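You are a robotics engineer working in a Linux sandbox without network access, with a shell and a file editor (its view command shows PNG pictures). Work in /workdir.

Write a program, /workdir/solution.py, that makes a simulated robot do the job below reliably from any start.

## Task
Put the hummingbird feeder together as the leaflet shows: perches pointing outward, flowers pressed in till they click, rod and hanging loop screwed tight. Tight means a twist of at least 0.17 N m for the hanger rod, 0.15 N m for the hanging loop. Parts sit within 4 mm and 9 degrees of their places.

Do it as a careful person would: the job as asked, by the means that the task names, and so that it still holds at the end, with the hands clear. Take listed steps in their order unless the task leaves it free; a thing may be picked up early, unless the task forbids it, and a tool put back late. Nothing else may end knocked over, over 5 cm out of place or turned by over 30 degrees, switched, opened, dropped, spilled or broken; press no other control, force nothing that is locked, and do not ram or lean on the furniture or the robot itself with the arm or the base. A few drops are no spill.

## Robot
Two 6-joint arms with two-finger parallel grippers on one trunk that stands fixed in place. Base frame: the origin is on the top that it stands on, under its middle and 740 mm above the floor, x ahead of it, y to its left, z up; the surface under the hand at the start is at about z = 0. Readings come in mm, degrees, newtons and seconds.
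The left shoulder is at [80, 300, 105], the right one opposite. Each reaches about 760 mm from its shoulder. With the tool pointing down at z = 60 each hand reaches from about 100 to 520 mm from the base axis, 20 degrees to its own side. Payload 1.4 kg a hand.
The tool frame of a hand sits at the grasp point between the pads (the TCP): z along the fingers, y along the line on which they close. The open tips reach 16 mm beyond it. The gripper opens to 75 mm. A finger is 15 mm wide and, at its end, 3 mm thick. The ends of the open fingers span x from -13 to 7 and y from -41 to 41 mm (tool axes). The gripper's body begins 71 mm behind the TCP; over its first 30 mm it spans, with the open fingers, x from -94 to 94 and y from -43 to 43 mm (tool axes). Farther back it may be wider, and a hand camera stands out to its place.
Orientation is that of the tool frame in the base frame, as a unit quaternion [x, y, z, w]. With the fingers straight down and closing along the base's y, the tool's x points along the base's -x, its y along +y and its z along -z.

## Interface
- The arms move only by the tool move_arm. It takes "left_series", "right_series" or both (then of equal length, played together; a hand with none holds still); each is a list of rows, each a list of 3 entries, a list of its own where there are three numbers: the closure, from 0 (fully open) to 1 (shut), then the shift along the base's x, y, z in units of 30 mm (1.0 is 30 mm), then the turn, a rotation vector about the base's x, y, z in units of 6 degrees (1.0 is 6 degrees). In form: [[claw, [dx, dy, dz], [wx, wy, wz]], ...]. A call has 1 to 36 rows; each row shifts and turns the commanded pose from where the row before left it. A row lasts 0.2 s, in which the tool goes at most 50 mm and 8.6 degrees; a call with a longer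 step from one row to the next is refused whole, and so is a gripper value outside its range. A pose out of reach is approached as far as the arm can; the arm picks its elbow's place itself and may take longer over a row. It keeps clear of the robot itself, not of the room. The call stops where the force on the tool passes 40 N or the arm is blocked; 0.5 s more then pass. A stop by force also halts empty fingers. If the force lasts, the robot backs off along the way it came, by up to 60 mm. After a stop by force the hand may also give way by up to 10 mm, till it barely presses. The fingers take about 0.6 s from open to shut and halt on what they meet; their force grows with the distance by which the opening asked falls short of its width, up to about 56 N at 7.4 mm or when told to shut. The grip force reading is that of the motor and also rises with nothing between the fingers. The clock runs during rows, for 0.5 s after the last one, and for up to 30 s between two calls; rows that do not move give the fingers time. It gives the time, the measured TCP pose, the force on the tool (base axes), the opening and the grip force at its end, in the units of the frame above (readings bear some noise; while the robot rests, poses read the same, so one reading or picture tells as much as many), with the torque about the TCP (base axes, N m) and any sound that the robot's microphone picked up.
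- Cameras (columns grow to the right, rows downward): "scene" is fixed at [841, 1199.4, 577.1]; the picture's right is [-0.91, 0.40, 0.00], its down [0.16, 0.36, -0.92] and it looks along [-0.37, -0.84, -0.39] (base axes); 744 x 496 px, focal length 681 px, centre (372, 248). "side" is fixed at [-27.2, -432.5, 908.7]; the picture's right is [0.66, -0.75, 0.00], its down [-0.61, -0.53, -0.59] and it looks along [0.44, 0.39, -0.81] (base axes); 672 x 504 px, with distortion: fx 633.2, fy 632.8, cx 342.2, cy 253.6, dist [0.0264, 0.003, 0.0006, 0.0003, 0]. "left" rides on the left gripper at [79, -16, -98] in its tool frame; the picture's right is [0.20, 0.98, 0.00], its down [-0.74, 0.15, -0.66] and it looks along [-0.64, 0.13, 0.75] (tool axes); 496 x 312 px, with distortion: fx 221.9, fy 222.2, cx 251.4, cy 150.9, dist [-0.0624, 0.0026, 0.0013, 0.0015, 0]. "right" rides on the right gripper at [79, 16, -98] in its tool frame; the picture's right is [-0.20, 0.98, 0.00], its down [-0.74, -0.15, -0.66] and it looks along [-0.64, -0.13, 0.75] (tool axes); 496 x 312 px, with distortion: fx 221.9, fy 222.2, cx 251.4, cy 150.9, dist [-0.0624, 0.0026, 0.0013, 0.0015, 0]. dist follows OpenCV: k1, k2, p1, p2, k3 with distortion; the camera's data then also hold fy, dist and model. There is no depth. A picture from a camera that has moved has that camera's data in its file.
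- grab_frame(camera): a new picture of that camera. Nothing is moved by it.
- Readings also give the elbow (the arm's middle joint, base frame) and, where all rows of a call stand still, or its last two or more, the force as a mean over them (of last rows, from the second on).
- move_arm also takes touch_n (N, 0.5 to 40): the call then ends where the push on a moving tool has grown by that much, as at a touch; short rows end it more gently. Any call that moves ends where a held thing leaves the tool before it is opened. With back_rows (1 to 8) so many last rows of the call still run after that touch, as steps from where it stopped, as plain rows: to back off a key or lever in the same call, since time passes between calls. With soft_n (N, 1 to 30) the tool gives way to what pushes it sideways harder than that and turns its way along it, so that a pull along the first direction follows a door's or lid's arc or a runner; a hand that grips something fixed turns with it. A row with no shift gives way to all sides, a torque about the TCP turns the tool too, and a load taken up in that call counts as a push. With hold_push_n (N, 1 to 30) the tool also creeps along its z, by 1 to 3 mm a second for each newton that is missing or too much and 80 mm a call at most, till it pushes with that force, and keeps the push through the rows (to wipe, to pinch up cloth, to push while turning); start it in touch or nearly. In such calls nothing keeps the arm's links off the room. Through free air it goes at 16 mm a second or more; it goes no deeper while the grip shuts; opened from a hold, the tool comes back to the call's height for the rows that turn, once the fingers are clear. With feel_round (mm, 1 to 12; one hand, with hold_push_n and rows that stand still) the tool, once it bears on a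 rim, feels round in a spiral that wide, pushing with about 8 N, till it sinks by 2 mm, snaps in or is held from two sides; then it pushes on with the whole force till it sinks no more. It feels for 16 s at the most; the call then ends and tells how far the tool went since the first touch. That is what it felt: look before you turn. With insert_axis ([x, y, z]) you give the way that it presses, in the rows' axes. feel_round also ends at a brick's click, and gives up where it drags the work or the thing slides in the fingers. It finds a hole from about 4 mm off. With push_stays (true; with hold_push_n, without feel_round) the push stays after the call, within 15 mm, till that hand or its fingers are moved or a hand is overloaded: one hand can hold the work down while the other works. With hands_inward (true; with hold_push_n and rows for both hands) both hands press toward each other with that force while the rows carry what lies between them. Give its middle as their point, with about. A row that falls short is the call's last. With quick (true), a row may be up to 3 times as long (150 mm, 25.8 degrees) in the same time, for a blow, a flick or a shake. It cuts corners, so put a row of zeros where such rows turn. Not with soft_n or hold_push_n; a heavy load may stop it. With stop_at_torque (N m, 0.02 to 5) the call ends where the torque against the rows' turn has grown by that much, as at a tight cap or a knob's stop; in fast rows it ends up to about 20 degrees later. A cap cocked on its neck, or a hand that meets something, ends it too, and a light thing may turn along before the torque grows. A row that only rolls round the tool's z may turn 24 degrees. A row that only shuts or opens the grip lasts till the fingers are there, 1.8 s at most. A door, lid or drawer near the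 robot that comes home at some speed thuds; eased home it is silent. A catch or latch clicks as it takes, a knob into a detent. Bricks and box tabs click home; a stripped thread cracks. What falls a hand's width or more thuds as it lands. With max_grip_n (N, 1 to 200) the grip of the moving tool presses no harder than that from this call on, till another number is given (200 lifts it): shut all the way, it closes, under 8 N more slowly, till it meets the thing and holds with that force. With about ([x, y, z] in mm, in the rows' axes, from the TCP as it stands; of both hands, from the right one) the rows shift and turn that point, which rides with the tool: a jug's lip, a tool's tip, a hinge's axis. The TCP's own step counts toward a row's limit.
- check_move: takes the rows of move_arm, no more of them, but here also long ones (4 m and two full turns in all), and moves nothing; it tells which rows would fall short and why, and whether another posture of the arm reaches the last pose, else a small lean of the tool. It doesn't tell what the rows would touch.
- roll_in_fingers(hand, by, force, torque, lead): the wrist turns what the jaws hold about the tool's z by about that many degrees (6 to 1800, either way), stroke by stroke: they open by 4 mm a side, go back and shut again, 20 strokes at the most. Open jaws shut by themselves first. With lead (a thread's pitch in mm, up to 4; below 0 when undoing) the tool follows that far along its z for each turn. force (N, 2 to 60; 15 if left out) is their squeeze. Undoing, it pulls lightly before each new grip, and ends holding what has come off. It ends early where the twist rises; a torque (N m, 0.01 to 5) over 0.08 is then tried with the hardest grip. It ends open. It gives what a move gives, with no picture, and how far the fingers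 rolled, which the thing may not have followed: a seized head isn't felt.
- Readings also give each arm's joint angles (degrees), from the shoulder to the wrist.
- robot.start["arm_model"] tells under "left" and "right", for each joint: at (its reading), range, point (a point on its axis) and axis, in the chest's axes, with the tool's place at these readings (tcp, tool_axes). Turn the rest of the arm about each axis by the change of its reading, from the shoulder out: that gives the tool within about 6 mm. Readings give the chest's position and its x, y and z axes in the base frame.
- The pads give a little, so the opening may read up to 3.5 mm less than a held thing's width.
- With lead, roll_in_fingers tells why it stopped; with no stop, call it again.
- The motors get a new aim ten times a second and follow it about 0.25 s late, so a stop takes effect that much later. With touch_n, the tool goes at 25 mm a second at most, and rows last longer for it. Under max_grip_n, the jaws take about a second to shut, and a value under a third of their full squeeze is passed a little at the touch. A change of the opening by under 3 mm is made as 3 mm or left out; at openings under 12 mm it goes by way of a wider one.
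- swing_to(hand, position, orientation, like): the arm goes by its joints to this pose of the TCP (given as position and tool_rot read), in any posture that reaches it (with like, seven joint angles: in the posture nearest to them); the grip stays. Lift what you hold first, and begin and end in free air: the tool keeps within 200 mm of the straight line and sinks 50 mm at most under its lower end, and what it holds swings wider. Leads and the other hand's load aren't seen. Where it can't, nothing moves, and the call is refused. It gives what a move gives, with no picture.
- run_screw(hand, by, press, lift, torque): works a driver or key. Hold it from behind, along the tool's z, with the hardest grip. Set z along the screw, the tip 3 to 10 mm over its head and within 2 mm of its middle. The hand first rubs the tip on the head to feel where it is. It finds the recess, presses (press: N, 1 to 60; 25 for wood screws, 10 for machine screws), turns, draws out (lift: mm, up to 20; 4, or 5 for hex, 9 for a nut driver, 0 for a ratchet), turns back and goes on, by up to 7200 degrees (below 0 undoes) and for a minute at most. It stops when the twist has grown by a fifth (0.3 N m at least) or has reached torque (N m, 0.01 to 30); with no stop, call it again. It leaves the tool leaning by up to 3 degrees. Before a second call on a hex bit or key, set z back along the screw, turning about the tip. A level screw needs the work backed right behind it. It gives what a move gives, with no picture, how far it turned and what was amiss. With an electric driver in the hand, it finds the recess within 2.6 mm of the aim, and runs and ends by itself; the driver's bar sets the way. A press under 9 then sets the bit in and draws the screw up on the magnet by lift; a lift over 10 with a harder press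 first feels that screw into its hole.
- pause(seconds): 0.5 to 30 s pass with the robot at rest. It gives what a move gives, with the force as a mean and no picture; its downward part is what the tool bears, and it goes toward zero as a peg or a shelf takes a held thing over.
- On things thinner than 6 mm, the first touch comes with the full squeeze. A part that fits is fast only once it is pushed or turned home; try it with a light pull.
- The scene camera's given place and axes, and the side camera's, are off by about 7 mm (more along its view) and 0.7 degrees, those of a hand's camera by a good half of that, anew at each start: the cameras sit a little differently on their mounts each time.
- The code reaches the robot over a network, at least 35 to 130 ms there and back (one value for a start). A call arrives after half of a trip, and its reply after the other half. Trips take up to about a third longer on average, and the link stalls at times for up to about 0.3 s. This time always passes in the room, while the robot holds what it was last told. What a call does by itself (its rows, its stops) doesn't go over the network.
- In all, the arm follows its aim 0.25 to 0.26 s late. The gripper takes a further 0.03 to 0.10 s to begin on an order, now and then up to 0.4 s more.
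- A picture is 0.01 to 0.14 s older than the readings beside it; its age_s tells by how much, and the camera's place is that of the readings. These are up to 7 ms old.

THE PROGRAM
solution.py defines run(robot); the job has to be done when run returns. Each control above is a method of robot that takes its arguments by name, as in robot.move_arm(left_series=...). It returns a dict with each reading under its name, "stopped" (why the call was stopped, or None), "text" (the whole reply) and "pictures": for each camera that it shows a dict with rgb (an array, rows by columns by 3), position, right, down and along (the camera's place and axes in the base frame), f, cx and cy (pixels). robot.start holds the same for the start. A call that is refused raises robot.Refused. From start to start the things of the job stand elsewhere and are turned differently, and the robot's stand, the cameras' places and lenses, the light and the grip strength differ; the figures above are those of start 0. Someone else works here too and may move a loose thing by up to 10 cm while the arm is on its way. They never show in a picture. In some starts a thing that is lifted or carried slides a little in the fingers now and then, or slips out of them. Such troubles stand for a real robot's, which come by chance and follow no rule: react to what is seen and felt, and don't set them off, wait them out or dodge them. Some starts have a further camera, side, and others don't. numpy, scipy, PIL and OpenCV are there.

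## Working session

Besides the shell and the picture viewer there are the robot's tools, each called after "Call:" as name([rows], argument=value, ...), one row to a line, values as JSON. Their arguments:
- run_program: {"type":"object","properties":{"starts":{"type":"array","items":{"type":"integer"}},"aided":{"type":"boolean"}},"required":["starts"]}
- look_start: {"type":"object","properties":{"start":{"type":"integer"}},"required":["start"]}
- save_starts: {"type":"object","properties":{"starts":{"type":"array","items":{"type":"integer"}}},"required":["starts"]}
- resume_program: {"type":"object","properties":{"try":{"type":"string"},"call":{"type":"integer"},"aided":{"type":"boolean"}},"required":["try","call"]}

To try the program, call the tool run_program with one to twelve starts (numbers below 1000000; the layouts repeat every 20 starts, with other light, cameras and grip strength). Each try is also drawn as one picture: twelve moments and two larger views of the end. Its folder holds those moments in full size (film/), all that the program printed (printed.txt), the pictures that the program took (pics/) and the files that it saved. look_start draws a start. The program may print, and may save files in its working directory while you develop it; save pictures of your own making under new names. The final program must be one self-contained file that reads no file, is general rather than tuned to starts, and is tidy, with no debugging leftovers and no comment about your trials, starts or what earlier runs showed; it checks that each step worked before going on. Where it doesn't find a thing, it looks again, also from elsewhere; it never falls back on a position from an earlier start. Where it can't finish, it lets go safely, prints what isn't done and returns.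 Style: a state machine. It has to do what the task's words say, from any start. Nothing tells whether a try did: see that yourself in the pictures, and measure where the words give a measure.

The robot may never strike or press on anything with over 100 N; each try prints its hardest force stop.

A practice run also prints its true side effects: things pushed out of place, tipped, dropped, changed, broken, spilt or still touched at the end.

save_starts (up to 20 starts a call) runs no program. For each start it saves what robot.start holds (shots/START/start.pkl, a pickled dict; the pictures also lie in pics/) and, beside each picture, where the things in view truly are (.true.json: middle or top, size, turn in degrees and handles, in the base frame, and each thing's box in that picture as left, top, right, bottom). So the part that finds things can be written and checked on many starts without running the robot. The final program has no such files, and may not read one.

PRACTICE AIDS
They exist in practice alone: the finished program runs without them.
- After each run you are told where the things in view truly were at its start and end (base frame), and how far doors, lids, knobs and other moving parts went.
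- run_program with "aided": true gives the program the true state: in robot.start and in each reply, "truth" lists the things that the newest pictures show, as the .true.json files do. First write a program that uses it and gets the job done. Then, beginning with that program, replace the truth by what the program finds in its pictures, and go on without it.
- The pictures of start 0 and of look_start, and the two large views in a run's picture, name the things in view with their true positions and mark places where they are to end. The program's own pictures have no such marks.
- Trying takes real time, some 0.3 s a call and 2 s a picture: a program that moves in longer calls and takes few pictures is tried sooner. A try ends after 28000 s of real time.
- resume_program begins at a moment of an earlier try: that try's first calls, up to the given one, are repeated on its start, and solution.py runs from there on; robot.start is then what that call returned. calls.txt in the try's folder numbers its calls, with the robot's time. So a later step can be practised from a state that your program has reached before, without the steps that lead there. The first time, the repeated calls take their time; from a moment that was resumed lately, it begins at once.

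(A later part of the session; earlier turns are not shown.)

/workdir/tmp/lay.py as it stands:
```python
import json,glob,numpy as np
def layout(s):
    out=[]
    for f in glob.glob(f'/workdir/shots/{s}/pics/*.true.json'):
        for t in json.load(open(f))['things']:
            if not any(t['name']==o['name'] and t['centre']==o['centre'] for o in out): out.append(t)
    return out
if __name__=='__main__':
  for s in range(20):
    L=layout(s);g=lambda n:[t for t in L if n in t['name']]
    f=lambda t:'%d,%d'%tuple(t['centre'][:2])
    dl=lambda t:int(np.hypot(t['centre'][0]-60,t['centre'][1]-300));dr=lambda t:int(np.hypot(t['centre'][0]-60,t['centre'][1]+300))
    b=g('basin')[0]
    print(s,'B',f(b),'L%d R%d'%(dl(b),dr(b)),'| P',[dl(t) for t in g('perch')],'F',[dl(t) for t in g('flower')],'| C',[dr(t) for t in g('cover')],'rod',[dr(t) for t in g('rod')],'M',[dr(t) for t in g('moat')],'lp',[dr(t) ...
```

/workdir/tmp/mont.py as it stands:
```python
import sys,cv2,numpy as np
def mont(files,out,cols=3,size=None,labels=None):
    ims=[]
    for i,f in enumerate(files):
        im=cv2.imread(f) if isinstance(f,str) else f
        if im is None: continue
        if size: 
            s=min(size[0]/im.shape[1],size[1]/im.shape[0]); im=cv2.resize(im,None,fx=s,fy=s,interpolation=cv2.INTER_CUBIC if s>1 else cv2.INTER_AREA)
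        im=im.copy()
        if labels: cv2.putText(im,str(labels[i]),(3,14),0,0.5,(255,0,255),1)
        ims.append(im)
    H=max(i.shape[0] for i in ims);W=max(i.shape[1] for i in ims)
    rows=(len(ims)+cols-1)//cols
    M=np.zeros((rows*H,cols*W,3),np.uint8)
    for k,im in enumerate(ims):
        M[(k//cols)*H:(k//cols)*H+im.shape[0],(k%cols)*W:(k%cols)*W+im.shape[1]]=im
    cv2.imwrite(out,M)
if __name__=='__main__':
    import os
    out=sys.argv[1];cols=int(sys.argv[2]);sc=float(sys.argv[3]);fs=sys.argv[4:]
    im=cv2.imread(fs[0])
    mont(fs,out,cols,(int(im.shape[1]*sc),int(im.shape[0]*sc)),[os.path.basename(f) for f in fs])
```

```bash
cd /workdir && cat src/p80_plan.py tmp/h.py
```

```text
# ---------------------------------------------------------------- choosing how to hold and where to put
def jaws_at(depth):
    """The tool's pose in the frame of the spot that its pads hold, so deep beyond the TCP."""
    return shift(1 + 0.4 * (9 - depth), 0, -depth)


class Grip:
    """All ways to hold a part at one spot across some directions about an axis, as tool poses in the part's frame."""

    def __init__(self, kind, spot, across, width, depth=9.0, squeeze=25, lean=180, price=0.0, axis=UP):
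        self.spot, self.width, self.squeeze, self.price = spot, width, squeeze, price
        pitches = spins(1, np.arange(-lean, lean + 0.1, 7.5) * DEG)
        tools = np.vstack([pose(align(UP, axis) @ rz(a * DEG) @ DOWNWARD, spot) @ pitches @ jaws_at(depth) for a in across])
        balls = carry(tools, hand_balls(0, width + 5))
        self.tools = tools[(distance_to(kind.solids, balls[..., :3].reshape(-1, 3)).reshape(len(tools), -1) - balls[..., 3]).min(1) > 0.5]


ALL_ROUND = range(0, 360, 15)
FIRM_GRIPS = {BASIN: [Grip(BASIN, (0, 0, 42), (0, 90, 180, 270), 14, squeeze=45, lean=30)],
              PERCH: [Grip(PERCH, (0, 0, 24), (0, 180), 13.3, squeeze=30), Grip(PERCH, (14.2, 0, 25.9), (90, 270), 41.4, 7, price=2)],
              COVER: [Grip(COVER, (0, 0, 14), ALL_ROUND, 33.5, squeeze=45, lean=45)],
              FLOWER: [Grip(FLOWER, (0, 0, 16.6), ALL_ROUND, 30, 11.5, 50)],
              ROD: [Grip(ROD, (0, 0, 85), ALL_ROUND, 5.5, 7, 40, lean=37.5), Grip(ROD, (0, 0, 8), ALL_ROUND, 24.2, squeeze=50, price=2)],
              MOAT: [Grip(MOAT, (0, 0, 11), ALL_ROUND, 49.4, squeeze=30)],
              LOOP: [Grip(LOOP, (0, 0, 7), ALL_ROUND, 19.7, squeeze=40)]}
# Grips that do for laying a part down elsewhere, but not for putting it in.
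LOOSE_GRIPS = {PERCH: [Grip(PERCH, (32, y, 25.9), range(0, 360, 30), 5.7, price=4, axis=Y_AXIS * np.sign(y)) for y in (-14, 14)],
               FLOWER: [Grip(FLOWER, (0, 0, 6), ALL_ROUND, 8, 11, price=1)],
               MOAT: [Grip(MOAT, (0, 23.2, 13), (0, 180), 3, lean=30, price=6)],
               LOOP: [Grip(LOOP, (0, 0, 32.4), ALL_ROUND, 32.4, 11, 40, price=4, axis=Y_AXIS)]
               + [Grip(LOOP, (0, 0, 32.4) + ry(a * DEG) @ (0, 0, 13.65), (a, a + 180), 5.1, 11, 40, price=5, axis=Y_AXIS) for a in (-90, -45, 45, 90)]}
LIFT, SLACK = 35.0, 12.0   # how high a thing is lifted straight up; how much wider than it the jaws open
BASIN_WEIGHT = 11.0


def reach_cost(arm, tools, width, rise):
    """How awkward it is for an arm to come straight down to each of some tool poses; infinite where it can't."""
    cost, balls = np.full(tools.shape[:-2], np.inf), hand_balls(arm.side, width)
    fair = tools[..., 2, 2] < -0.15
    fair[fair] = (tools[fair][:, 2] @ np.c_[balls[:, :3], np.ones(len(balls))].T - balls[:, 3]).min(1) > 0.3
    tools = tools[fair]
    room = np.minimum(room_in_joints(arm.reach(tools)), room_in_joints(arm.reach(shift(z=rise) @ tools)))
    cost[fair] = np.where(room > 3, 4 * np.exp(-np.maximum(room, 0) / 8) + (np.arccos(-tools[:, 2, 2].clip(-1, 1)) / (40 * DEG)) ** 2, np.inf)
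    return cost


def crowding(world, arm, tools, width, rise, skip=()):
    """How near an arm comes to things on the way down to each of some tool poses, as a cost."""
    if not len(tools):
        return np.zeros(0)
    room = [world.clearance(arm, arm.reach(shift(z=z) @ tools), hand_balls(arm.side, width), skip, False, 12) for z in (0, 4, 12, 22, rise)]
    return np.where(np.min(room, 0) > 0.3, 5 * np.exp(-np.maximum(np.min(room[1:], 0), 0) / 2.5), np.inf)


def fits(opening, width):
    """Whether the opening of shut fingers suits a width; the pads give a little."""
    return max(width - 5, width / 2) < opening < width + 3.5


def taking_costs(world, arm, thing, grip, tools, below=np.inf):
    """The cost of taking a thing with each of some tool poses in its frame; those above a limit are left infinite."""
    costs = reach_cost(arm, thing.T @ tools, grip.width + SLACK, LIFT) + grip.price
    costs[costs >= below] = np.inf
    costs[costs < below] += crowding(world, arm, thing.T @ tools[costs < below], grip.width + SLACK, LIFT)
    return costs


def cheapest_end(world, arm, thing, tools, prices, grip, rise):
    """The least cost of setting a thing down with the tool at one of some poses, each with its price, and that pose's index."""
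    cost = reach_cost(arm, tools, grip.width + 8, rise) + prices
    order, best = np.argsort(cost)[:min(900, int(np.isfinite(cost).sum()))], (np.inf, None)
    for first in range(0, len(order), 100):
        batch = order[first:first + 100]
        if cost[batch[0]] > best[0] - 0.5:
            break
        total = cost[batch] + crowding(world, arm, tools[batch], grip.width + 8, rise, [thing])
        best = min(best, (total.min(), batch[total.argmin()]), key=lambda pair: pair[0])
    return best


class Move:
    """An arm takes a thing with its tool at a pose in the thing's frame, and brings it to a goal."""

    def __init__(self, cost=np.inf, arm=None, thing=None, grip=None, tool=None, goal=None):
        self.cost, self.arm, self.thing, self.grip, self.tool, self.goal = cost, arm, thing, grip, tool, goal
        self.mounts = False   # whether the goal is the part's seat


def handiest(moves):
    return min(moves, key=lambda move: move.cost, default=Move())


def plan_move(world, thing, goals, prices=None, rise=LIFT, firm=True):
    """The handiest move of a thing to one of some goals, each with its price."""
    best, prices = Move(), np.zeros(len(goals)) if prices is None else prices
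    order = np.argsort(prices)
    for arm, grip in itertools.product(world.arms, FIRM_GRIPS[thing.kind] + ([] if firm else LOOSE_GRIPS.get(thing.kind, []))):
        taking = taking_costs(world, arm, thing, grip, grip.tools, best.cost)
        tools, taking = grip.tools[taking < best.cost], taking[taking < best.cost]
        for some in np.array_split(order, len(goals) * len(tools) // 60000 + 1):
            if len(tools) and len(some) and prices[some[0]] + taking.min() < best.cost - 0.5:
                cost, k = cheapest_end(world, arm, thing, (goals[some, None] @ tools).reshape(-1, 4, 4), (prices[some, None] + taking).ravel(), grip, rise)
                if cost < best.cost:
                    best = Move(cost, arm, thing, grip, tools[k % len(tools)], goals[some[k // len(tools)]])
    return best


def basin_sites(world, basin, own):
    """Poses for the basin that both arms reach well and that leave room all round, with their prices."""
    grid = np.array(list(itertools.product(np.arange(190, 440, 10), np.arange(-150, 151, 10))), float)
    sites = np.vstack([basin.T[None]] + [[pose(rz(heading(basin.T[:3, 0]) + turn * DEG), (x, y, 0)) for x, y in grid] for turn in range(-45, 45, 15)])
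    perch = [(x, y, 0) for x, y in ((82, 10), (82, -10), (98, 18), (98, -18), (120, 0), (120, 22), (120, -22))]
    points = np.vstack([circle(r, 0, r // 3) for r in (12, 32, 52, 72)] + [apply(T, perch) for T in QUARTERS])
    points = points @ sites[:, :3, :3].transpose(0, 2, 1) + sites[:, None, :3, 3]
    room = sample(world.room(on_table(10), own).astype(np.float32), ((points[..., :2] - TABLE[0, 0]) / SPACING)[..., ::-1]).min(1)
    prices = np.where(room > 6, 8 * np.exp(-np.maximum(room, 0) / 12), np.inf) + np.linalg.norm(sites[:, :2, 3] - basin.T[:2, 3], axis=1) / 400
    prices += (np.maximum(260 - sites[:, 0, 3], 0) / 40) ** 2
    for arm in world.arms:
        prices += (np.maximum(np.linalg.norm(sites[:, :2, 3] - arm.foot, axis=1) - 370, 0) / 35) ** 2
    prices[1:] += 1.5
    best = np.argsort(prices)[:30]
    return sites[best], prices[best]


def free_spots(world, thing):
    """Clear places on the table, not far from a thing: some that are handy for either arm, and one for both."""
    room = world.room(on_table(8), [thing]) - thing.kind.size
    clear = (room > 8) * (np.abs(TABLE[..., 1]) < 380) * (TABLE[..., 0] > 140) * (TABLE[..., 0] < 540)
    price = 6 * np.exp(-np.maximum(room, 0) / 25) + np.linalg.norm(TABLE - thing.centre[:2], axis=-1) / 250
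    left, right = (((np.linalg.norm(TABLE - arm.foot, axis=-1) - 300) / 110) ** 2 for arm in world.arms)
    cells = [cell for far, count in ((left, 2), (right, 2), (2 * np.maximum(left, right), 1))
             for cell in peaks(clear / (1 + price + far), 90, 0, count)]
    return np.array([TABLE[cell] for cell in cells]).reshape(-1, 2)


def laid(kind, turns, spots, height):
    """Poses of a part that is turned in some ways, with its lowest point at a height over some spots."""
    poses = turns.copy()
    poses[..., :2, 3] = -(poses[..., :2, :3] @ kind.centre)
    poses[..., 2, 3] = height - (poses[..., 2, :3] @ kind.mesh.V.T).min(-1)
    return np.array([shift(*spot) @ poses for spot in spots])


def lying(ups):
    """Turns about the vertical of a part that has each of some of its directions pointing up."""
    return (spins(2, np.arange(0, 360, 30) * DEG) @ np.array([pose(align(up, UP)) for up in ups])[:, None]).reshape(-1, 4, 4)


def onward_costs(world, thing, poses, goals, rise):
    """For poses in which a part might lie, the cost of the handiest move from there to a goal."""
    shape, poses = poses.shape[:-2], poses.reshape(-1, 4, 4)
    best = np.full(len(poses), np.inf)
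    for arm, grip in itertools.product(world.arms, FIRM_GRIPS[thing.kind]):
        ends = goals[:, None] @ grip.tools
        cost = reach_cost(arm, ends, grip.width + 8, rise)
        ends, cost = ends[cost.argmin(0), np.arange(len(grip.tools))], cost.min(0) + grip.price
        cost[cost < np.inf] += crowding(world, arm, ends[cost < np.inf], grip.width + 8, rise, [thing])
        cost = cost + reach_cost(arm, poses[:, None] @ grip.tools, grip.width + SLACK, LIFT)
        takes, cost = poses @ grip.tools[cost.argmin(1)], cost.min(1)
        cost[cost < np.inf] += crowding(world, arm, takes[cost < np.inf], grip.width + SLACK, LIFT, [thing])
        best = np.minimum(best, cost)
    return best.reshape(shape)


def handy_layouts(world, thing, goals, rise):
    """Ways to lay a part down so that it settles where one move takes it to a goal, with their prices."""
    kind, spots = thing.kind, free_spots(world, thing)
    rests = lying(kind.ups(kind.rests[:kind.handy]))
    tips = np.array([(0, 0, 0)] + [tip for angle in (10, 20) for tip in circle(angle * DEG, 0, 6)])
    poses = laid(kind, np.array([pose(rotation(tip)) @ rests for tip in tips]), spots, 1.5)
    settled = laid(kind, spins(2, np.array([-10, 10]) * DEG)[:, None] @ rests, spots, 0)
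    prices = onward_costs(world, thing, settled, goals, rise).sum(1, keepdims=True) + np.linalg.norm(tips, axis=1)[:, None] / (8 * DEG)
    return poses[prices < np.inf], prices[prices < np.inf]


def turned_layouts(world, thing):
    """Ways to lay a part down that are priced by how far they leave it from its handiest rest."""
    kind, now = thing.kind, thing.T[2, :3]
    best = max(kind.ups(kind.rests[:1]), key=lambda up: up @ now)
    ups = np.vstack([now, best, spread_directions(300)])
    poses = laid(kind, lying(ups[(ups @ best >= now @ best - 1e-6) & (ups @ now > -0.35)]), free_spots(world, thing), 1.5).reshape(-1, 4, 4)
    return poses, 20 + np.arccos(np.clip(poses[:, 2, :3] @ best, -1, 1)) / (6 * DEG)


def or_dropped(poses, prices):
    """Adds the same poses a little higher up, for when the fingers reach below the part."""
    return np.vstack([poses, shift(z=7) @ poses]), np.r_[prices, prices + 1.5]


class Stroke:
    """Tool poses, 5 degrees apart and clockwise, through which an arm can turn a thing that stands on the feeder's axis."""

    def __init__(self, arm, headings, tool):
        self.arm, self.first, self.last, self.tool = arm, headings[0], headings[0] - 5 * DEG * (len(headings) - 1), tool

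    def at(self, spot, headings):
        return shift(*spot) @ spins(2, np.atleast_1d(headings)) @ self.tool

    def start(self, facing):
        """Where to take hold of a flat thing that has this heading: in line with it, or as near as may be."""
        return self.first if facing is None else min(self.last + (facing - self.last - 0.3) % np.pi + 0.3, self.first)

    def now(self):
        """The heading at which the hand stands."""
        middle = (self.first + self.last) / 2
        return middle + wrap(heading((self.arm.pose @ inv(self.tool))[:3, 0]) - middle)

    def room(self, facing):
        """How far the hand can turn a thing that it takes in line."""
        room = self.first - self.last if facing is None else (facing - self.last) % np.pi
        return room if room <= self.first - self.last else 0.0


def plan_strokes(world, spot, depth, width):
    strokes, headings = [], np.arange(180, -180, -5) * DEG
    for arm, lean in itertools.product(world.arms, (20, 30, 40, 50, -20, -30, -40, -50)):
        tool = pose(ry(lean * DEG) @ DOWNWARD) @ jaws_at(depth)
        tools = shift(*spot) @ spins(2, headings) @ tool
        fair = np.min([room_in_joints(arm.reach(shift(z=z) @ tools)) for z in (4, -7)], 0) > 4
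        if fair.any():
            fair[fair] = world.clearance(arm, arm.reach(tools[fair]), hand_balls(arm.side, width), other=False, far=12) > 1
            for first in np.flatnonzero(fair & ~np.roll(fair, 1)):
                strokes.append(Stroke(arm, np.roll(headings, -first)[:np.roll(fair, -first).argmin()], tool))
    return strokes


# dev harness around Job: logging, state pickles, overlay pictures
from xlib import *
import dev,io,traceback
STATES='begin decide find_basin calibrate_arms take_stock search find_feeder_again choose_site choose_part approach grasp lay_down line_up enter push_home check_part take_thread screw tighten inspect recover'.split()
def statics():
    D={}
    for n,v in vars(dev).items():
        if isinstance(v,Kind): D['K'+n]=v
    for nm,G in (('F',FIRM_GRIPS),('L',LOOSE_GRIPS)):
        for k,L in G.items():
            for i,g in enumerate(L): D[f'G{nm}{k.name}{i}']=g
    return D
def save_job(job,name):
    D={id(v):k for k,v in statics().items()};D[id(job.robot)]='robot'
    class P(pickle.Pickler):
        def persistent_id(s,o): return D.get(id(o))
    d={k:v for k,v in job.__dict__.items() if not callable(v) or k=='robot'}
    if len(d['views'])>3: d['views']=[]
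    R=[a.reply for a in job.arms]
    for a in job.arms: a.reply={k:v for k,v in a.reply.items() if k!='pictures'}
    for v in d['views']: v._maps={}
    with open(name,'wb') as f: P(f).dump(d)
def load_job(robot,name):
    D=statics();D['robot']=robot
    class U(pickle.Unpickler):
        def persistent_load(s,k): return D[k]
    job=Job(robot);job.__dict__.update(U(open(name,'rb')).load());return job
class Rob(Counted):
    clock=0
    def __getattr__(s,k):
        def f(**a):
            s.n+=1;s.last=getattr(s.r,k)(**a)
            s.clock=s.last.get('clock',s.clock)
            if s.last.get('truth'): s.truth=s.last['truth']
            if s.last.get('heard'): log('  heard',s.last['heard'])
            if s.last.get('stopped'): log('  STOP',s.last['stopped'][:140])
            return s.last
        return f
LOGF=None
def log(*a):
    print(*a,file=LOGF,flush=True)
FITS={};CUR=['',0];VREC=[]
def hook(job,robot):
    _fit=dev.fit
    def fit(views,mesh,T,*a,**k):
        f=_fit(views,mesh,T,*a,**k)
        if CUR[0] not in('find_basin','calibrate_arms','take_stock') and views:
            for v in views[:3]:
                if hasattr(v,'n'): FITS.setdefault(v.n,[v,CUR[0],{}])[2][len(mesh.V)]=(mesh,f.T,f.score)
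            c=(mesh.V.min(0)+mesh.V.max(0))/2
            log('    fit',names.get(id(mesh),'asm'),'v%s'%[getattr(v,'n',0) for v in views],'s %.2f seen %d'%(f.score,f.seen),'d',(difference(f.T,T,c)*[1,1,1,57.3,57.3,57.3]).round(1))
        return f
    names={id(k.mesh):k.name for k in KN.values()};dev.fit=fit
    _look=World.look
    def look(s,arm):
        v=_look(s,arm);v.n=robot.n;VREC.append(dict(n=v.n,state=CUR[0],side=arm.side,bent=v.bent,opening=v.opening,mate=v.mate,T=v.T,white=v.white));return v
    World.look=look
    def wrap_(cls,name,after):
        g=getattr(cls,name)
        def w(s,*a,**k):
            r=g(s,*a,**k);after(s,r,*a,**k);return r
        setattr(cls,name,w)
    def hgt(arm):
        return ' h %.1f'%job.height(arm) if CUR[0] in('enter','push_home') and arm.load else ''
    wrap_(Arm,'grip',lambda s,r,w,q=200:log('   grip',round(w),'->',s.width,'g',s.reply[s.name+'_grasp_force']))
    wrap_(Arm,'hover',lambda s,r,T,tip,*a:log('   hover miss',s.miss(tip,apply(T,tip))[:2].round(1),'n',robot.n,hgt(s)))
    wrap_(Arm,'nod',lambda s,r,tip,h:log('   nod to %.1f at %.1f'%(h,apply(s.pose,tip)[2]),'F',s.felt[:3].round(1),hgt(s)))
    wrap_(Arm,'press',lambda s,r,f,*a:log('   press',f,'F',s.felt[:3].round(1),hgt(s)))
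    wrap_(Arm,'stir',lambda s,r,*a:log('   stir',a,'F',s.felt[:3].round(1),hgt(s)))
    wrap_(Arm,'line',lambda s,r,T,*a,**k:log('   line err',(s.pose-T)[:3,3].round(1),'F',s.felt[:3].round(1),hgt(s)))
    wrap_(Job,'swing',lambda s,r,to,*a,**k:log('   swing to %.0f at %.0f'%(to/DEG,s.stroke.now()/DEG),'F',s.stroke.arm.felt[:3].round(1),'Mz %.2f'%s.stroke.arm.felt[5],'z %.1f'%s.stroke.arm.pose[2,3]))
    wrap_(Job,'measure',lambda s,r,arm,d:log('   rel',(inv(s.goal())@arm.pose@arm.hold)[:3,3].round(1),(rotvec((inv(s.goal())@arm.pose@arm.hold)[:3,:3])/DEG).round(1),'miss',arm.miss(arm.hold[:3,3],s.goal(s.step.touch)[:3,3])[:2].round(1)))
    def state(name):
        g=getattr(Job,name)
        def w(s):
            if name=='decide': return g(s)
            CUR[0]=name;t=time.process_time()
            log('%s call %d t %.0f'%(name,robot.n,robot.clock))
            if name not in('begin','find_basin','calibrate_arms','take_stock'): save_job(s,f'st/{robot.n}_{name}.pkl')
            try: r=g(s)
            except (Trouble,robot.Refused) as e: log('  TROUBLE',e);raise
            m=s.move
            if name in('choose_part','choose_site') and m.arm: log('  plan',m.thing.kind.name,m.thing.centre.round(),m.thing.T[2,:3],m.arm.name,'mount' if m.mounts else 'lay','w',m.grip.width,'cost %.1f'%m.cost,'tilts %d %d'%tuple(np.arccos(-(T@m.tool)[2,2])/DEG for T in (m.thing.T,m.goal)),'to',m.goal[:3,3].round())
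            if name=='take_stock': log('  stock',[(k.name,len(s.world.all(k))) for k,n in WANTED+[(TRAY,1),(BOARD,1),(LEAFLET,1)] if len(s.world.all(k))!=n],'leads',s.leads)
            if name in('check_part','tighten','lay_down') or name=='screw':
                th=m.thing;c=apply(th.T,TC[th.kind.name]);L=[t for t in getattr(robot,'truth',[]) if KN.get(t['name']) is th.kind] if 'truth' in robot.__dict__ else []
                if L: t_=min(L,key=lambda t:norm(c-t['centre']));log('  truth',t_['centre'],t_['yaw'],t_['tilt'],'mine',c.round(1))
            if time.process_time()-t>3: log('  cpu %.0f'%(time.process_time()-t))
            if STOP and STOP(s,name): return None
            return r
        w.__name__=name;setattr(Job,name,w)
    for n in STATES: state(n)
STOP=None
def pictures():
    P=[]
    for n,(v,st_,D) in sorted(FITS.items()):
        L=sorted(D.values(),key=lambda d:len(d[0].V));small=L[0]
        P.append(label(overlay(v,[(m,T) for m,T,_ in L],half=None if len(L)==1 else 95,size=240,centre=None if len(L)==1 else v.project(apply(small[1],small[0].V.mean(0)))[0]),'%d %s '%(n,st_[:6])+' '.join('%.2f'%d[2] for d in L)))
    for k in range(0,len(P),40): mont(P[k:k+40],'m%d.png'%(k//40),8)
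def main(robot,resume=None,stop=None):
    global LOGF,STOP
    LOGF=open('log.txt','w');STOP=stop;os.makedirs('st',exist_ok=True);robot=Rob(robot)
    if resume:
        f=glob.glob(f'/workdir/runs/{resume[0]}_start*/st/{resume[1]}_{resume[2]}.pkl') if '_' not in resume[0] else [f'/workdir/runs/{resume[0]}/st/{resume[1]}_{resume[2]}.pkl']
        job=load_job(robot,f[0]);robot.n=resume[1];Job.begin=lambda s:getattr(s,resume[2])
    else: job=Job(robot)
    hook(job,robot)
    try: job.run()
    except Exception: log(traceback.format_exc());print(traceback.format_exc()[-700:])
    finally:
        log('end call %d t %.0f'%(robot.n,robot.clock));pickle.dump(VREC,open('vrec.pkl','wb'));pictures()
```

```bash
cd /workdir && grep -n "call 881" runs/036_start6/log.txt; awk '/call 881/{f=1} f' runs/036_start6/log.txt | head -120; cat tmp/xlib.py | head -80; cat tmp/dev.py
```

```text
1024:choose_part call 881 t 1959
1026:approach call 881 t 1959
choose_part call 881 t 1959
  plan moat [ 501. -251.   10.] [ 0.01 -0.02  1.  ] right mount w 49.4 cost 1.6 tilts 22 22 to [238. -30. 130.]
approach call 881 t 1959
   grip 75 -> 74.9 g 0.1
    fit moat v[885] s 0.86 seen 231 d [-0.   0.4  0.3  1.6 -0.4 -1.3]
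grasp call 885 t 1969
   grip 61 -> 61.8 g 0.0
   line err [-1.2 -1.8 -0.6] F [-0.1  0.1  1.4] 
    fit moat v[888, 885] s 0.81 seen 478 d [ 0.5 -0.2 -0.1  0.2 -0.4 -1.6]
   line err [ 0.7 -0.8 -0.9] F [-0.2  0.   1.3] 
   grip 0 -> 49.0 g 30.6
   line err [-1.4 -1.8 -4.4] F [-0.1 -0.2 -2. ] 
    fit moat v[892] s 0.86 seen 252 d [-0.7 -0.3  0.2 -1.5  2.6 -1.5]
line_up call 892 t 1981
    fit asm v[894] s 0.76 seen 960 d [ 0.4 -0.1 -1.3 -0.2  0.2 -0. ]
    fit moat v[894] s 0.30 seen 319 d [ 0.2  0.2 -5.4 -8.4  5.5 -3.9]
    fit moat v[894] s 0.94 seen 241 d [ 3.5  1.4 -1.8  1.  -2.1  0.3]
    fit moat v[894] s 0.94 seen 243 d [  2.1   0.6  -4.8 -11.1   9.   -0.9]
    fit moat v[894] s 0.48 seen 293 d [ 2.4  1.1 -2.3  1.9 -2.7 -5.3]
    fit moat v[894] s 0.30 seen 242 d [ 3.4  3.9 -4.7  2.8 -3.9  0.2]
    fit moat v[894] s 0.28 seen 305 d [ 5.5  3.8 -1.8  2.8 -1.   0.4]
   rel [ 0.6  1.6 40.8] [-1.1  0.2  0.9] miss [1.8 3. ]
enter call 894 t 1986
   hover miss [-0.3 -0.2] n 897  h 34.7
    fit asm v[898] s 0.76 seen 1006 d [-1.6 -0.2  0.6 -0.1  0.1 -0.5]
    fit moat v[898] s 0.94 seen 257 d [-0.   0.  -0.1 -0.2 -0.2  2.4]
   rel [ 0.6 -0.6 34. ] [ 0.5 -0.8  3.3] miss [ 1.1 -0.2]
   hover miss [0.  0.1] n 899  h 33.4
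    fit asm v[900] s 0.78 seen 958 d [ 0.8  0.5 -0.5  0.  -0.1  0.5]
    fit moat v[900] s 0.92 seen 255 d [-0.2 -0.2  0.3 -0.1 -0.1  0.4]
   rel [-1.3 -0.8 34.3] [ 0.3 -0.3  0.2] miss [-0.8 -0.5]
   hover miss [ 0.4 -0.2] n 903  h 34.9
    fit asm v[904] s 0.77 seen 879 d [0.2 0.2 0.  0.  0.1 0. ]
    fit moat v[904] s 0.95 seen 254 d [ 0.2  0.  -0.1 -0.5 -0.2 -0.3]
   rel [-0.2 -0.9 34.8] [ 0.1 -0.8 -0. ] miss [ 0.4 -0.4]
   nod to 152.9 at 161.4 F [-2.1 -4.   4.8]  h 33.0
   stir (4, 6) F [-1.8 -2.6  1.1]  h 33.2
   stir (7, 6) F [-1.5 -2.9  0.8]  h 33.0
  TROUBLE the moat did not go in
recover call 907 t 2017
   press 0 F [ 0.6 -0.8  1.2] 
   press 0 F [0.4 0.  0.6] 
line_up call 912 t 2025
    fit asm v[914] s 0.78 seen 846 d [-0.4 -0.9  0.5 -0.   0.1 -0.4]
    fit moat v[914] s 0.96 seen 273 d [-0.6 -0.5  0.3 -2.2  2.  -2.8]
   rel [ 2.5 -0.9 47.3] [-2.3  2.4 -2.9] miss [5.  1.7]
enter call 914 t 2027
   hover miss [0.3 0.3] n 921  h 34.4
    fit asm v[922] s 0.82 seen 885 d [ 0.2  0.5 -0.4 -0.1 -0.3  0.3]
    fit moat v[922] s 0.95 seen 264 d [ 0.3  0.1 -0.2 -0.   0.4 -1.2]
   rel [ 0.2 -0.6 34.6] [ 0.4  0.3 -1.7] miss [ 0.6 -0.1]
   nod to 153.0 at 161.3 F [-2.2 -3.2  3.5]  h 32.9
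   stir (4, 6) F [-1.6 -2.3  0.1]  h 33.0
   stir (7, 6) F [-1.3 -2.8 -0. ]  h 32.8
  TROUBLE the moat did not go in
recover call 925 t 2057
   press 0 F [-0.   0.4 -0.4] 
   press 0 F [-0.9 -0.8 -1.5] 
line_up call 930 t 2065
    fit asm v[932] s 0.84 seen 779 d [ 0.3 -0.  -0.5 -0.1  0.2 -0.1]
    fit moat v[932] s 0.95 seen 299 d [-0.6 -0.6  0.4 -2.3  2.1  3. ]
   rel [ 0.3 -3.4 48.8] [-2.9  2.1  3.1] miss [ 3.  -0.4]
enter call 932 t 2067
   hover miss [ 0.4 -0.3] n 935  h 34.4
    fit asm v[936] s 0.79 seen 735 d [-0.   0.5 -0.2  0.2 -0.  -0.1]
    fit moat v[936] s 0.98 seen 281 d [ 0.5  0.5 -0.4  0.5 -0.4 -0.9]
   rel [ 0.5 -0.3 34.2] [ 0.6 -0.4 -1.2] miss [ 1. -0.]
   hover miss [-0.   0.2] n 939  h 35.5
    fit asm v[940] s 0.75 seen 708 d [ 0.1  0.2 -0.   0.  -0.1  0.3]
    fit moat v[940] s 0.96 seen 287 d [-0.1 -0.   0.1 -0.4  0.2 -0.5]
   rel [-0.8 -0.5 35.6] [ 0.1 -0.  -0.9] miss [-0.2  0. ]
   nod to 152.3 at 160.9 F [-2.3 -3.3  3.8]  h 33.1
   stir (4, 6) F [-1.3 -2.6  0.1]  h 33.9
   stir (7, 6) F [-0.4 -2.4 -1.2]  h 33.8
  TROUBLE the moat did not go in
recover call 943 t 2095
   press 0 F [-0.4 -0.1 -2.4] 
   press 0 F [-0.5 -0.2 -0.9] 
line_up call 948 t 2103
    fit asm v[950] s 0.78 seen 605 d [-0.1 -0.  -0.3 -0.  -0.  -1. ]
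    fit moat v[950] s 0.92 seen 304 d [-0.1 -0.1  0.2 -0.5  1.   1.6]
   rel [-0.6  0.4 49.3] [-0.8  1.   2.9] miss [1.9 3.2]
enter call 950 t 2105
   hover miss [ 0.3 -0.1] n 953  h 35.8
    fit asm v[954] s 0.78 seen 709 d [ 0.8  0.5 -0.2 -0.1  0.   0.1]
    fit moat v[954] s 0.89 seen 295 d [-0.1 -0.  -0.  -0.2 -0.7  0.5]
   rel [-1.  -1.3 35.9] [ 0.2 -1.   0.3] miss [-0.4 -0.7]
   nod to 151.8 at 161.3 F [-2.  -3.2  3.7]  h 34.0
   stir (4, 6) F [-0.8 -1.5 -0.2]  h 34.1
   stir (7, 6) F [-1.5 -2.7 -0.4]  h 34.5
  TROUBLE the moat did not go in
recover call 957 t 2126
   press 0 F [-0.3  0.2 -2.8] 
   press 0 F [-0.1 -0.1 -0.5] 
line_up call 962 t 2134
lay_down call 962 t 2134
    fit moat v[964] s 0.91 seen 307 d [-0.3 -0.7  0.5 -1.2  0.7 -1.7]
   line err [ 1.5 -1.1 -0.3] F [-0.4  0.2  0.7] 
   nod to 0.0 at 0.9 F [-1.5  0.4  1. ] 
   grip 73 -> 73.7 g 0.1
   line err [ 1.6  0.1 -0.2] F [ 0.3  0.3 -1.8] 
  truth [359.0, -223.0, 10.0] 97.0 0 mine [ 357.8 -225.5   11.1]
search call 968 t 2149
take_stock call 974 t 2161
  stock [] leads []
choose_part call 974 t 2161
  plan moat [ 358. -222.   10.] [0.02 0.01 1.  ] right mount w 49.4 cost 1.6 tilts 23 22 to [239. -29. 127.]
approach call 974 t 2161
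   grip 75 -> 73.7 g 0.0
    fit moat v[977] s 0.84 seen 237 d [ 0.1 -0.4  0.2 -0.   0.   0.4]
grasp call 977 t 2171
   grip 61 -> 61.8 g 0.0
   line err [0.3 1.1 0.9] F [-0.  -0.4  1.4] 
    fit moat v[980, 977] s 0.83 seen 493 d [ 0.   0.4  0.4  0.1 -0.2  0.7]
   line err [ 1.2  0.  -1. ] F [-0.2  0.6  1.3] 
   grip 0 -> 49.0 g 30.3
   line err [ 0.3 -0.2 -1.5] F [ 0.3  0.3 -2.3] 
    fit moat v[984] s 0.90 seen 259 d [-1.7 -0.1  0.9 -0.7  3.  -0. ]
line_up call 984 t 2182
    fit asm v[986] s 0.82 seen 959 d [-0.5 -1.3  1.2 -0.1  0.3  0.4]
# experiment helpers (aided)
from dev import *
from lay import layout
KN={'feeder basin':BASIN,'feeder cover':COVER,'feeding flower':FLOWER,'bird perch':PERCH,'ant moat':MOAT,'hanger rod':ROD,'hanging loop':LOOP}
TC={'basin':(0,0,34),'cover':(0,0,10),'flower':(0,0,10.5),'perch':(14.5,0,15.5),'moat':(0,0,10),'rod':(0,0,53.5),'loop':(0,0,25.5)}
LEAF=Kind('leaflet',box(-210,210,-96,96,0,265,WOOD),[block(-225,225,-12,40,0,330,pose(rx(-36*DEG),(0,-100,0)))])
def tpose(t):
    k=KN[t['name']];R=rz(t['yaw']*DEG)@(ry if k is not LOOP else rx)(t['tilt']*DEG)
    return pose(R,np.array(t['centre'])-R@TC[k.name])
def truth_world(arms,things):
    W=World(arms)
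    for t in things:
        if t['name'] in KN: W.things.append(Thing(KN[t['name']],tpose(t)))
        elif t['name']=='leaflet': W.things.append(Thing(LEAF,pose(rz(t['yaw']*DEG),t['centre'][:2]+[0])))
    return W
def do_calib(W,n=8):
    basin=W.all(BASIN)[0];S=[];F={}
    for arm in W.arms: arm.resync()
    for arm in W.arms: W.park(arm)
    for arm in W.arms:
        Q=vantages(W,arm,basin.centre,200,340,1500,40)
        vs=[]
        for q in varied(Q,arm.q,n):
            W.go(arm,q);v=arm.picture();vs.append(v)
            f=fit([v],BASIN.mesh,best_shift(v,BASIN.mesh,basin.T,36),spread(25,8),reach=16,most=400)
            if f.score>.55: S.append(Sighting(v,basin,f))
        F[arm]=fit_fingers(arm,vs);W.park(arm)
    m=calibrate(W.arms,S,F)
    print('cal',basin.T[:2,3],round(heading(basin.T[:3,0])/DEG,1),np.round(m,1))
    for a in W.arms: print(a.name,a.offsets/DEG,a.base[:3,3],rotvec(a.base[:3,:3])/DEG,a.mount[:3,3]-stated_mount(a.side)[:3,3],round(F[a].score,2))
def save_state(W,name):
    pickle.dump(([{k:(v.__dict__ if k=='lag' else v) for k,v in a.__dict__.items() if k not in('robot','reply','load')} for a in W.arms],[(t.kind.name,t.T,t.place) for t in W.things],[W.things.index(a.load) if a.load else None for a in W.arms]),open(f'/workdir/tmp/st_{name}.pkl','wb'))
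def load_state(robot,name):
    A,T,L=pickle.load(open(f'/workdir/tmp/st_{name}.pkl','rb'));arms=[Arm(robot,'left'),Arm(robot,'right')];W=World(arms)
    K={k.name:k for k in list(KN.values())+[LEAF]}
    for n,t,p in T: W.things.append(Thing(K[n],t));W.things[-1].place=p
    for a,d,l in zip(arms,A,L): lag=d.pop('lag',{});a.__dict__.update(d);a.lag.__dict__.update(lag);a.load=None if l is None else W.things[l]
    return W
class Counted:
    def __init__(s,robot): s.r=robot;s.n=0;s.start=robot.start;s.Refused=robot.Refused;s.last=robot.start
    def __getattr__(s,k):
        def f(**a):
            s.n+=1;s.last=getattr(s.r,k)(**a)
            for key,val in s.last.items():
                if key not in s.start and key not in('stopped','text') and 'mean force' not in key and 'joints allow' not in key and key not in('heard','taken') and k!='check_move': print('KEY',key,str(val)[:150])
            for w in ('click','crack','thud'):
                if w in s.last.get('text',''): t=s.last['text'];i=t.index(w);print('TEXT',repr(t[max(0,i-60):i+60]))
            return s.last
        return f
def pinches(centre,closing,depth,step=10):
    out=[]
    for y in (np.array(closing,float),-np.array(closing,float)):
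        z0=unit(np.cross(y,np.cross(-UP,y))) if abs(y[2])<.9 else X_AXIS
        for a in range(0,360,step):
            z=rotation(y*a*DEG)@z0
            out.append(pose(np.c_[np.cross(y,z),y,z],centre)@shift(1+(9-depth)*.4,0,-depth))
    return np.array(out)
def rate(W,arm,tools,width,lift=35,skip=(),other=False):
    up=tools.copy();up[:,2,3]+=lift
    Q0,Q1=arm.reach(tools),arm.reach(up)
    room=np.minimum(room_in_joints(Q0),room_in_joints(Q1));ok=room>3
    clear=np.full(len(tools),-9.)
    if ok.any():
        b=hand_balls(arm.side,width)
        clear[ok]=np.min([W.clearance(arm,Q0[ok]+t*(Q1-Q0)[ok],b,skip,other,15) for t in (0,.3,1)],0)
    tilt=np.arccos(np.clip(-tools[:,2,2],-1,1))/DEG
    return np.where(ok&(clear>.5),3*np.exp(-room/8)+4*np.exp(-np.maximum(clear,0)/2.5)+(tilt/40)**2,np.inf),room,clear
PICS=[]
def shot(v,items,text='',**k): PICS.append(label(overlay(v,items,**k),text))
def flush(name='m.png',cols=5):
    if PICS: mont(PICS,name,cols)
def st(arm,ref=None):
    T=arm.pose
    return 'p %s%s F %s M %s w %.1f %s'%(T[:3,3] if ref is None else T[:3,3]-ref[:3,3],'' if ref is None else ' r %s'%(rotvec(T[:3,:3]@ref[:3,:3].T)/DEG),arm.felt[:3].round(1),arm.felt[3:],arm.width,arm.heard.strip())
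def tr(robot,name): return [(t['centre'],t['yaw'],t['tilt']) for t in robot.last.get('truth',[]) if name in t['name']]
def near(W,kind,x,y): return min(W.all(kind),key=lambda t:np.hypot(t.centre[0]-x,t.centre[1]-y))
def choose(W,arm,thing,G,goal,w0,w1,skip=()):
    c0,_,_=rate(W,arm,G,w0);G1=goal@inv(thing.T)@G;c1,_,_=rate(W,arm,G1,w1,skip=skip)
    k=int(np.argmin(c0+c1));print('grasp',k,round(c0[k],1),round(c1[k],1),G[k][:3,2],G1[k][:3,2],G1[k][:3,0]);return inv(thing.T)@G[k]
def pick(W,arm,thing,rel,width,force,lift=40,prior=spread((10,10,1),(1,1,10))):
import sys,glob,pickle,time,json,os
sys.path.insert(0,'/workdir/tmp')
for _f in sorted(glob.glob('/workdir/src/p[0-9][0-9]_*.py')): exec(compile(open(_f).read(),_f,'exec'))
from mont import mont
np.set_printoptions(precision=2,suppress=True,linewidth=200)
def overlay(view,items,half=None,size=380,gam=0.7,centre=None,others=None):
    """items: list of (mesh,T)"""
    outs=[Outline(view,m,T,others,500) for m,T in items]
    px=np.vstack([o.pixel for o in outs])
    if centre is None: centre=(px.min(0)+px.max(0))/2 if len(px) else view.centre
    if half is None: half=(px.max(0)-px.min(0)).max()/2+8 if len(px) else 100
    s=size/2/half
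    M=np.array([[s,0,(half-centre[0])*s],[0,s,(half-centre[1])*s]],float)
    im=cv2.warpAffine(np.ascontiguousarray(view.rgb[:,:,::-1]),M,(size,size),flags=cv2.INTER_CUBIC)
    im=(255*(np.clip(im,0,255)/255.)**gam).astype(np.uint8)
    for o in outs:
        for p,b in zip(o.pixel,o.border()):
            q=(p-centre+half)*s
            cv2.circle(im,(int(q[0]*16),int(q[1]*16)),14,(255,0,255) if b else (255,255,0),-1,cv2.LINE_AA,4)
    return im
def label(im,t):
    cv2.putText(im,str(t),(3,14),0,0.5,(0,0,0),3);cv2.putText(im,str(t),(3,14),0,0.5,(255,255,255),1);return im
```

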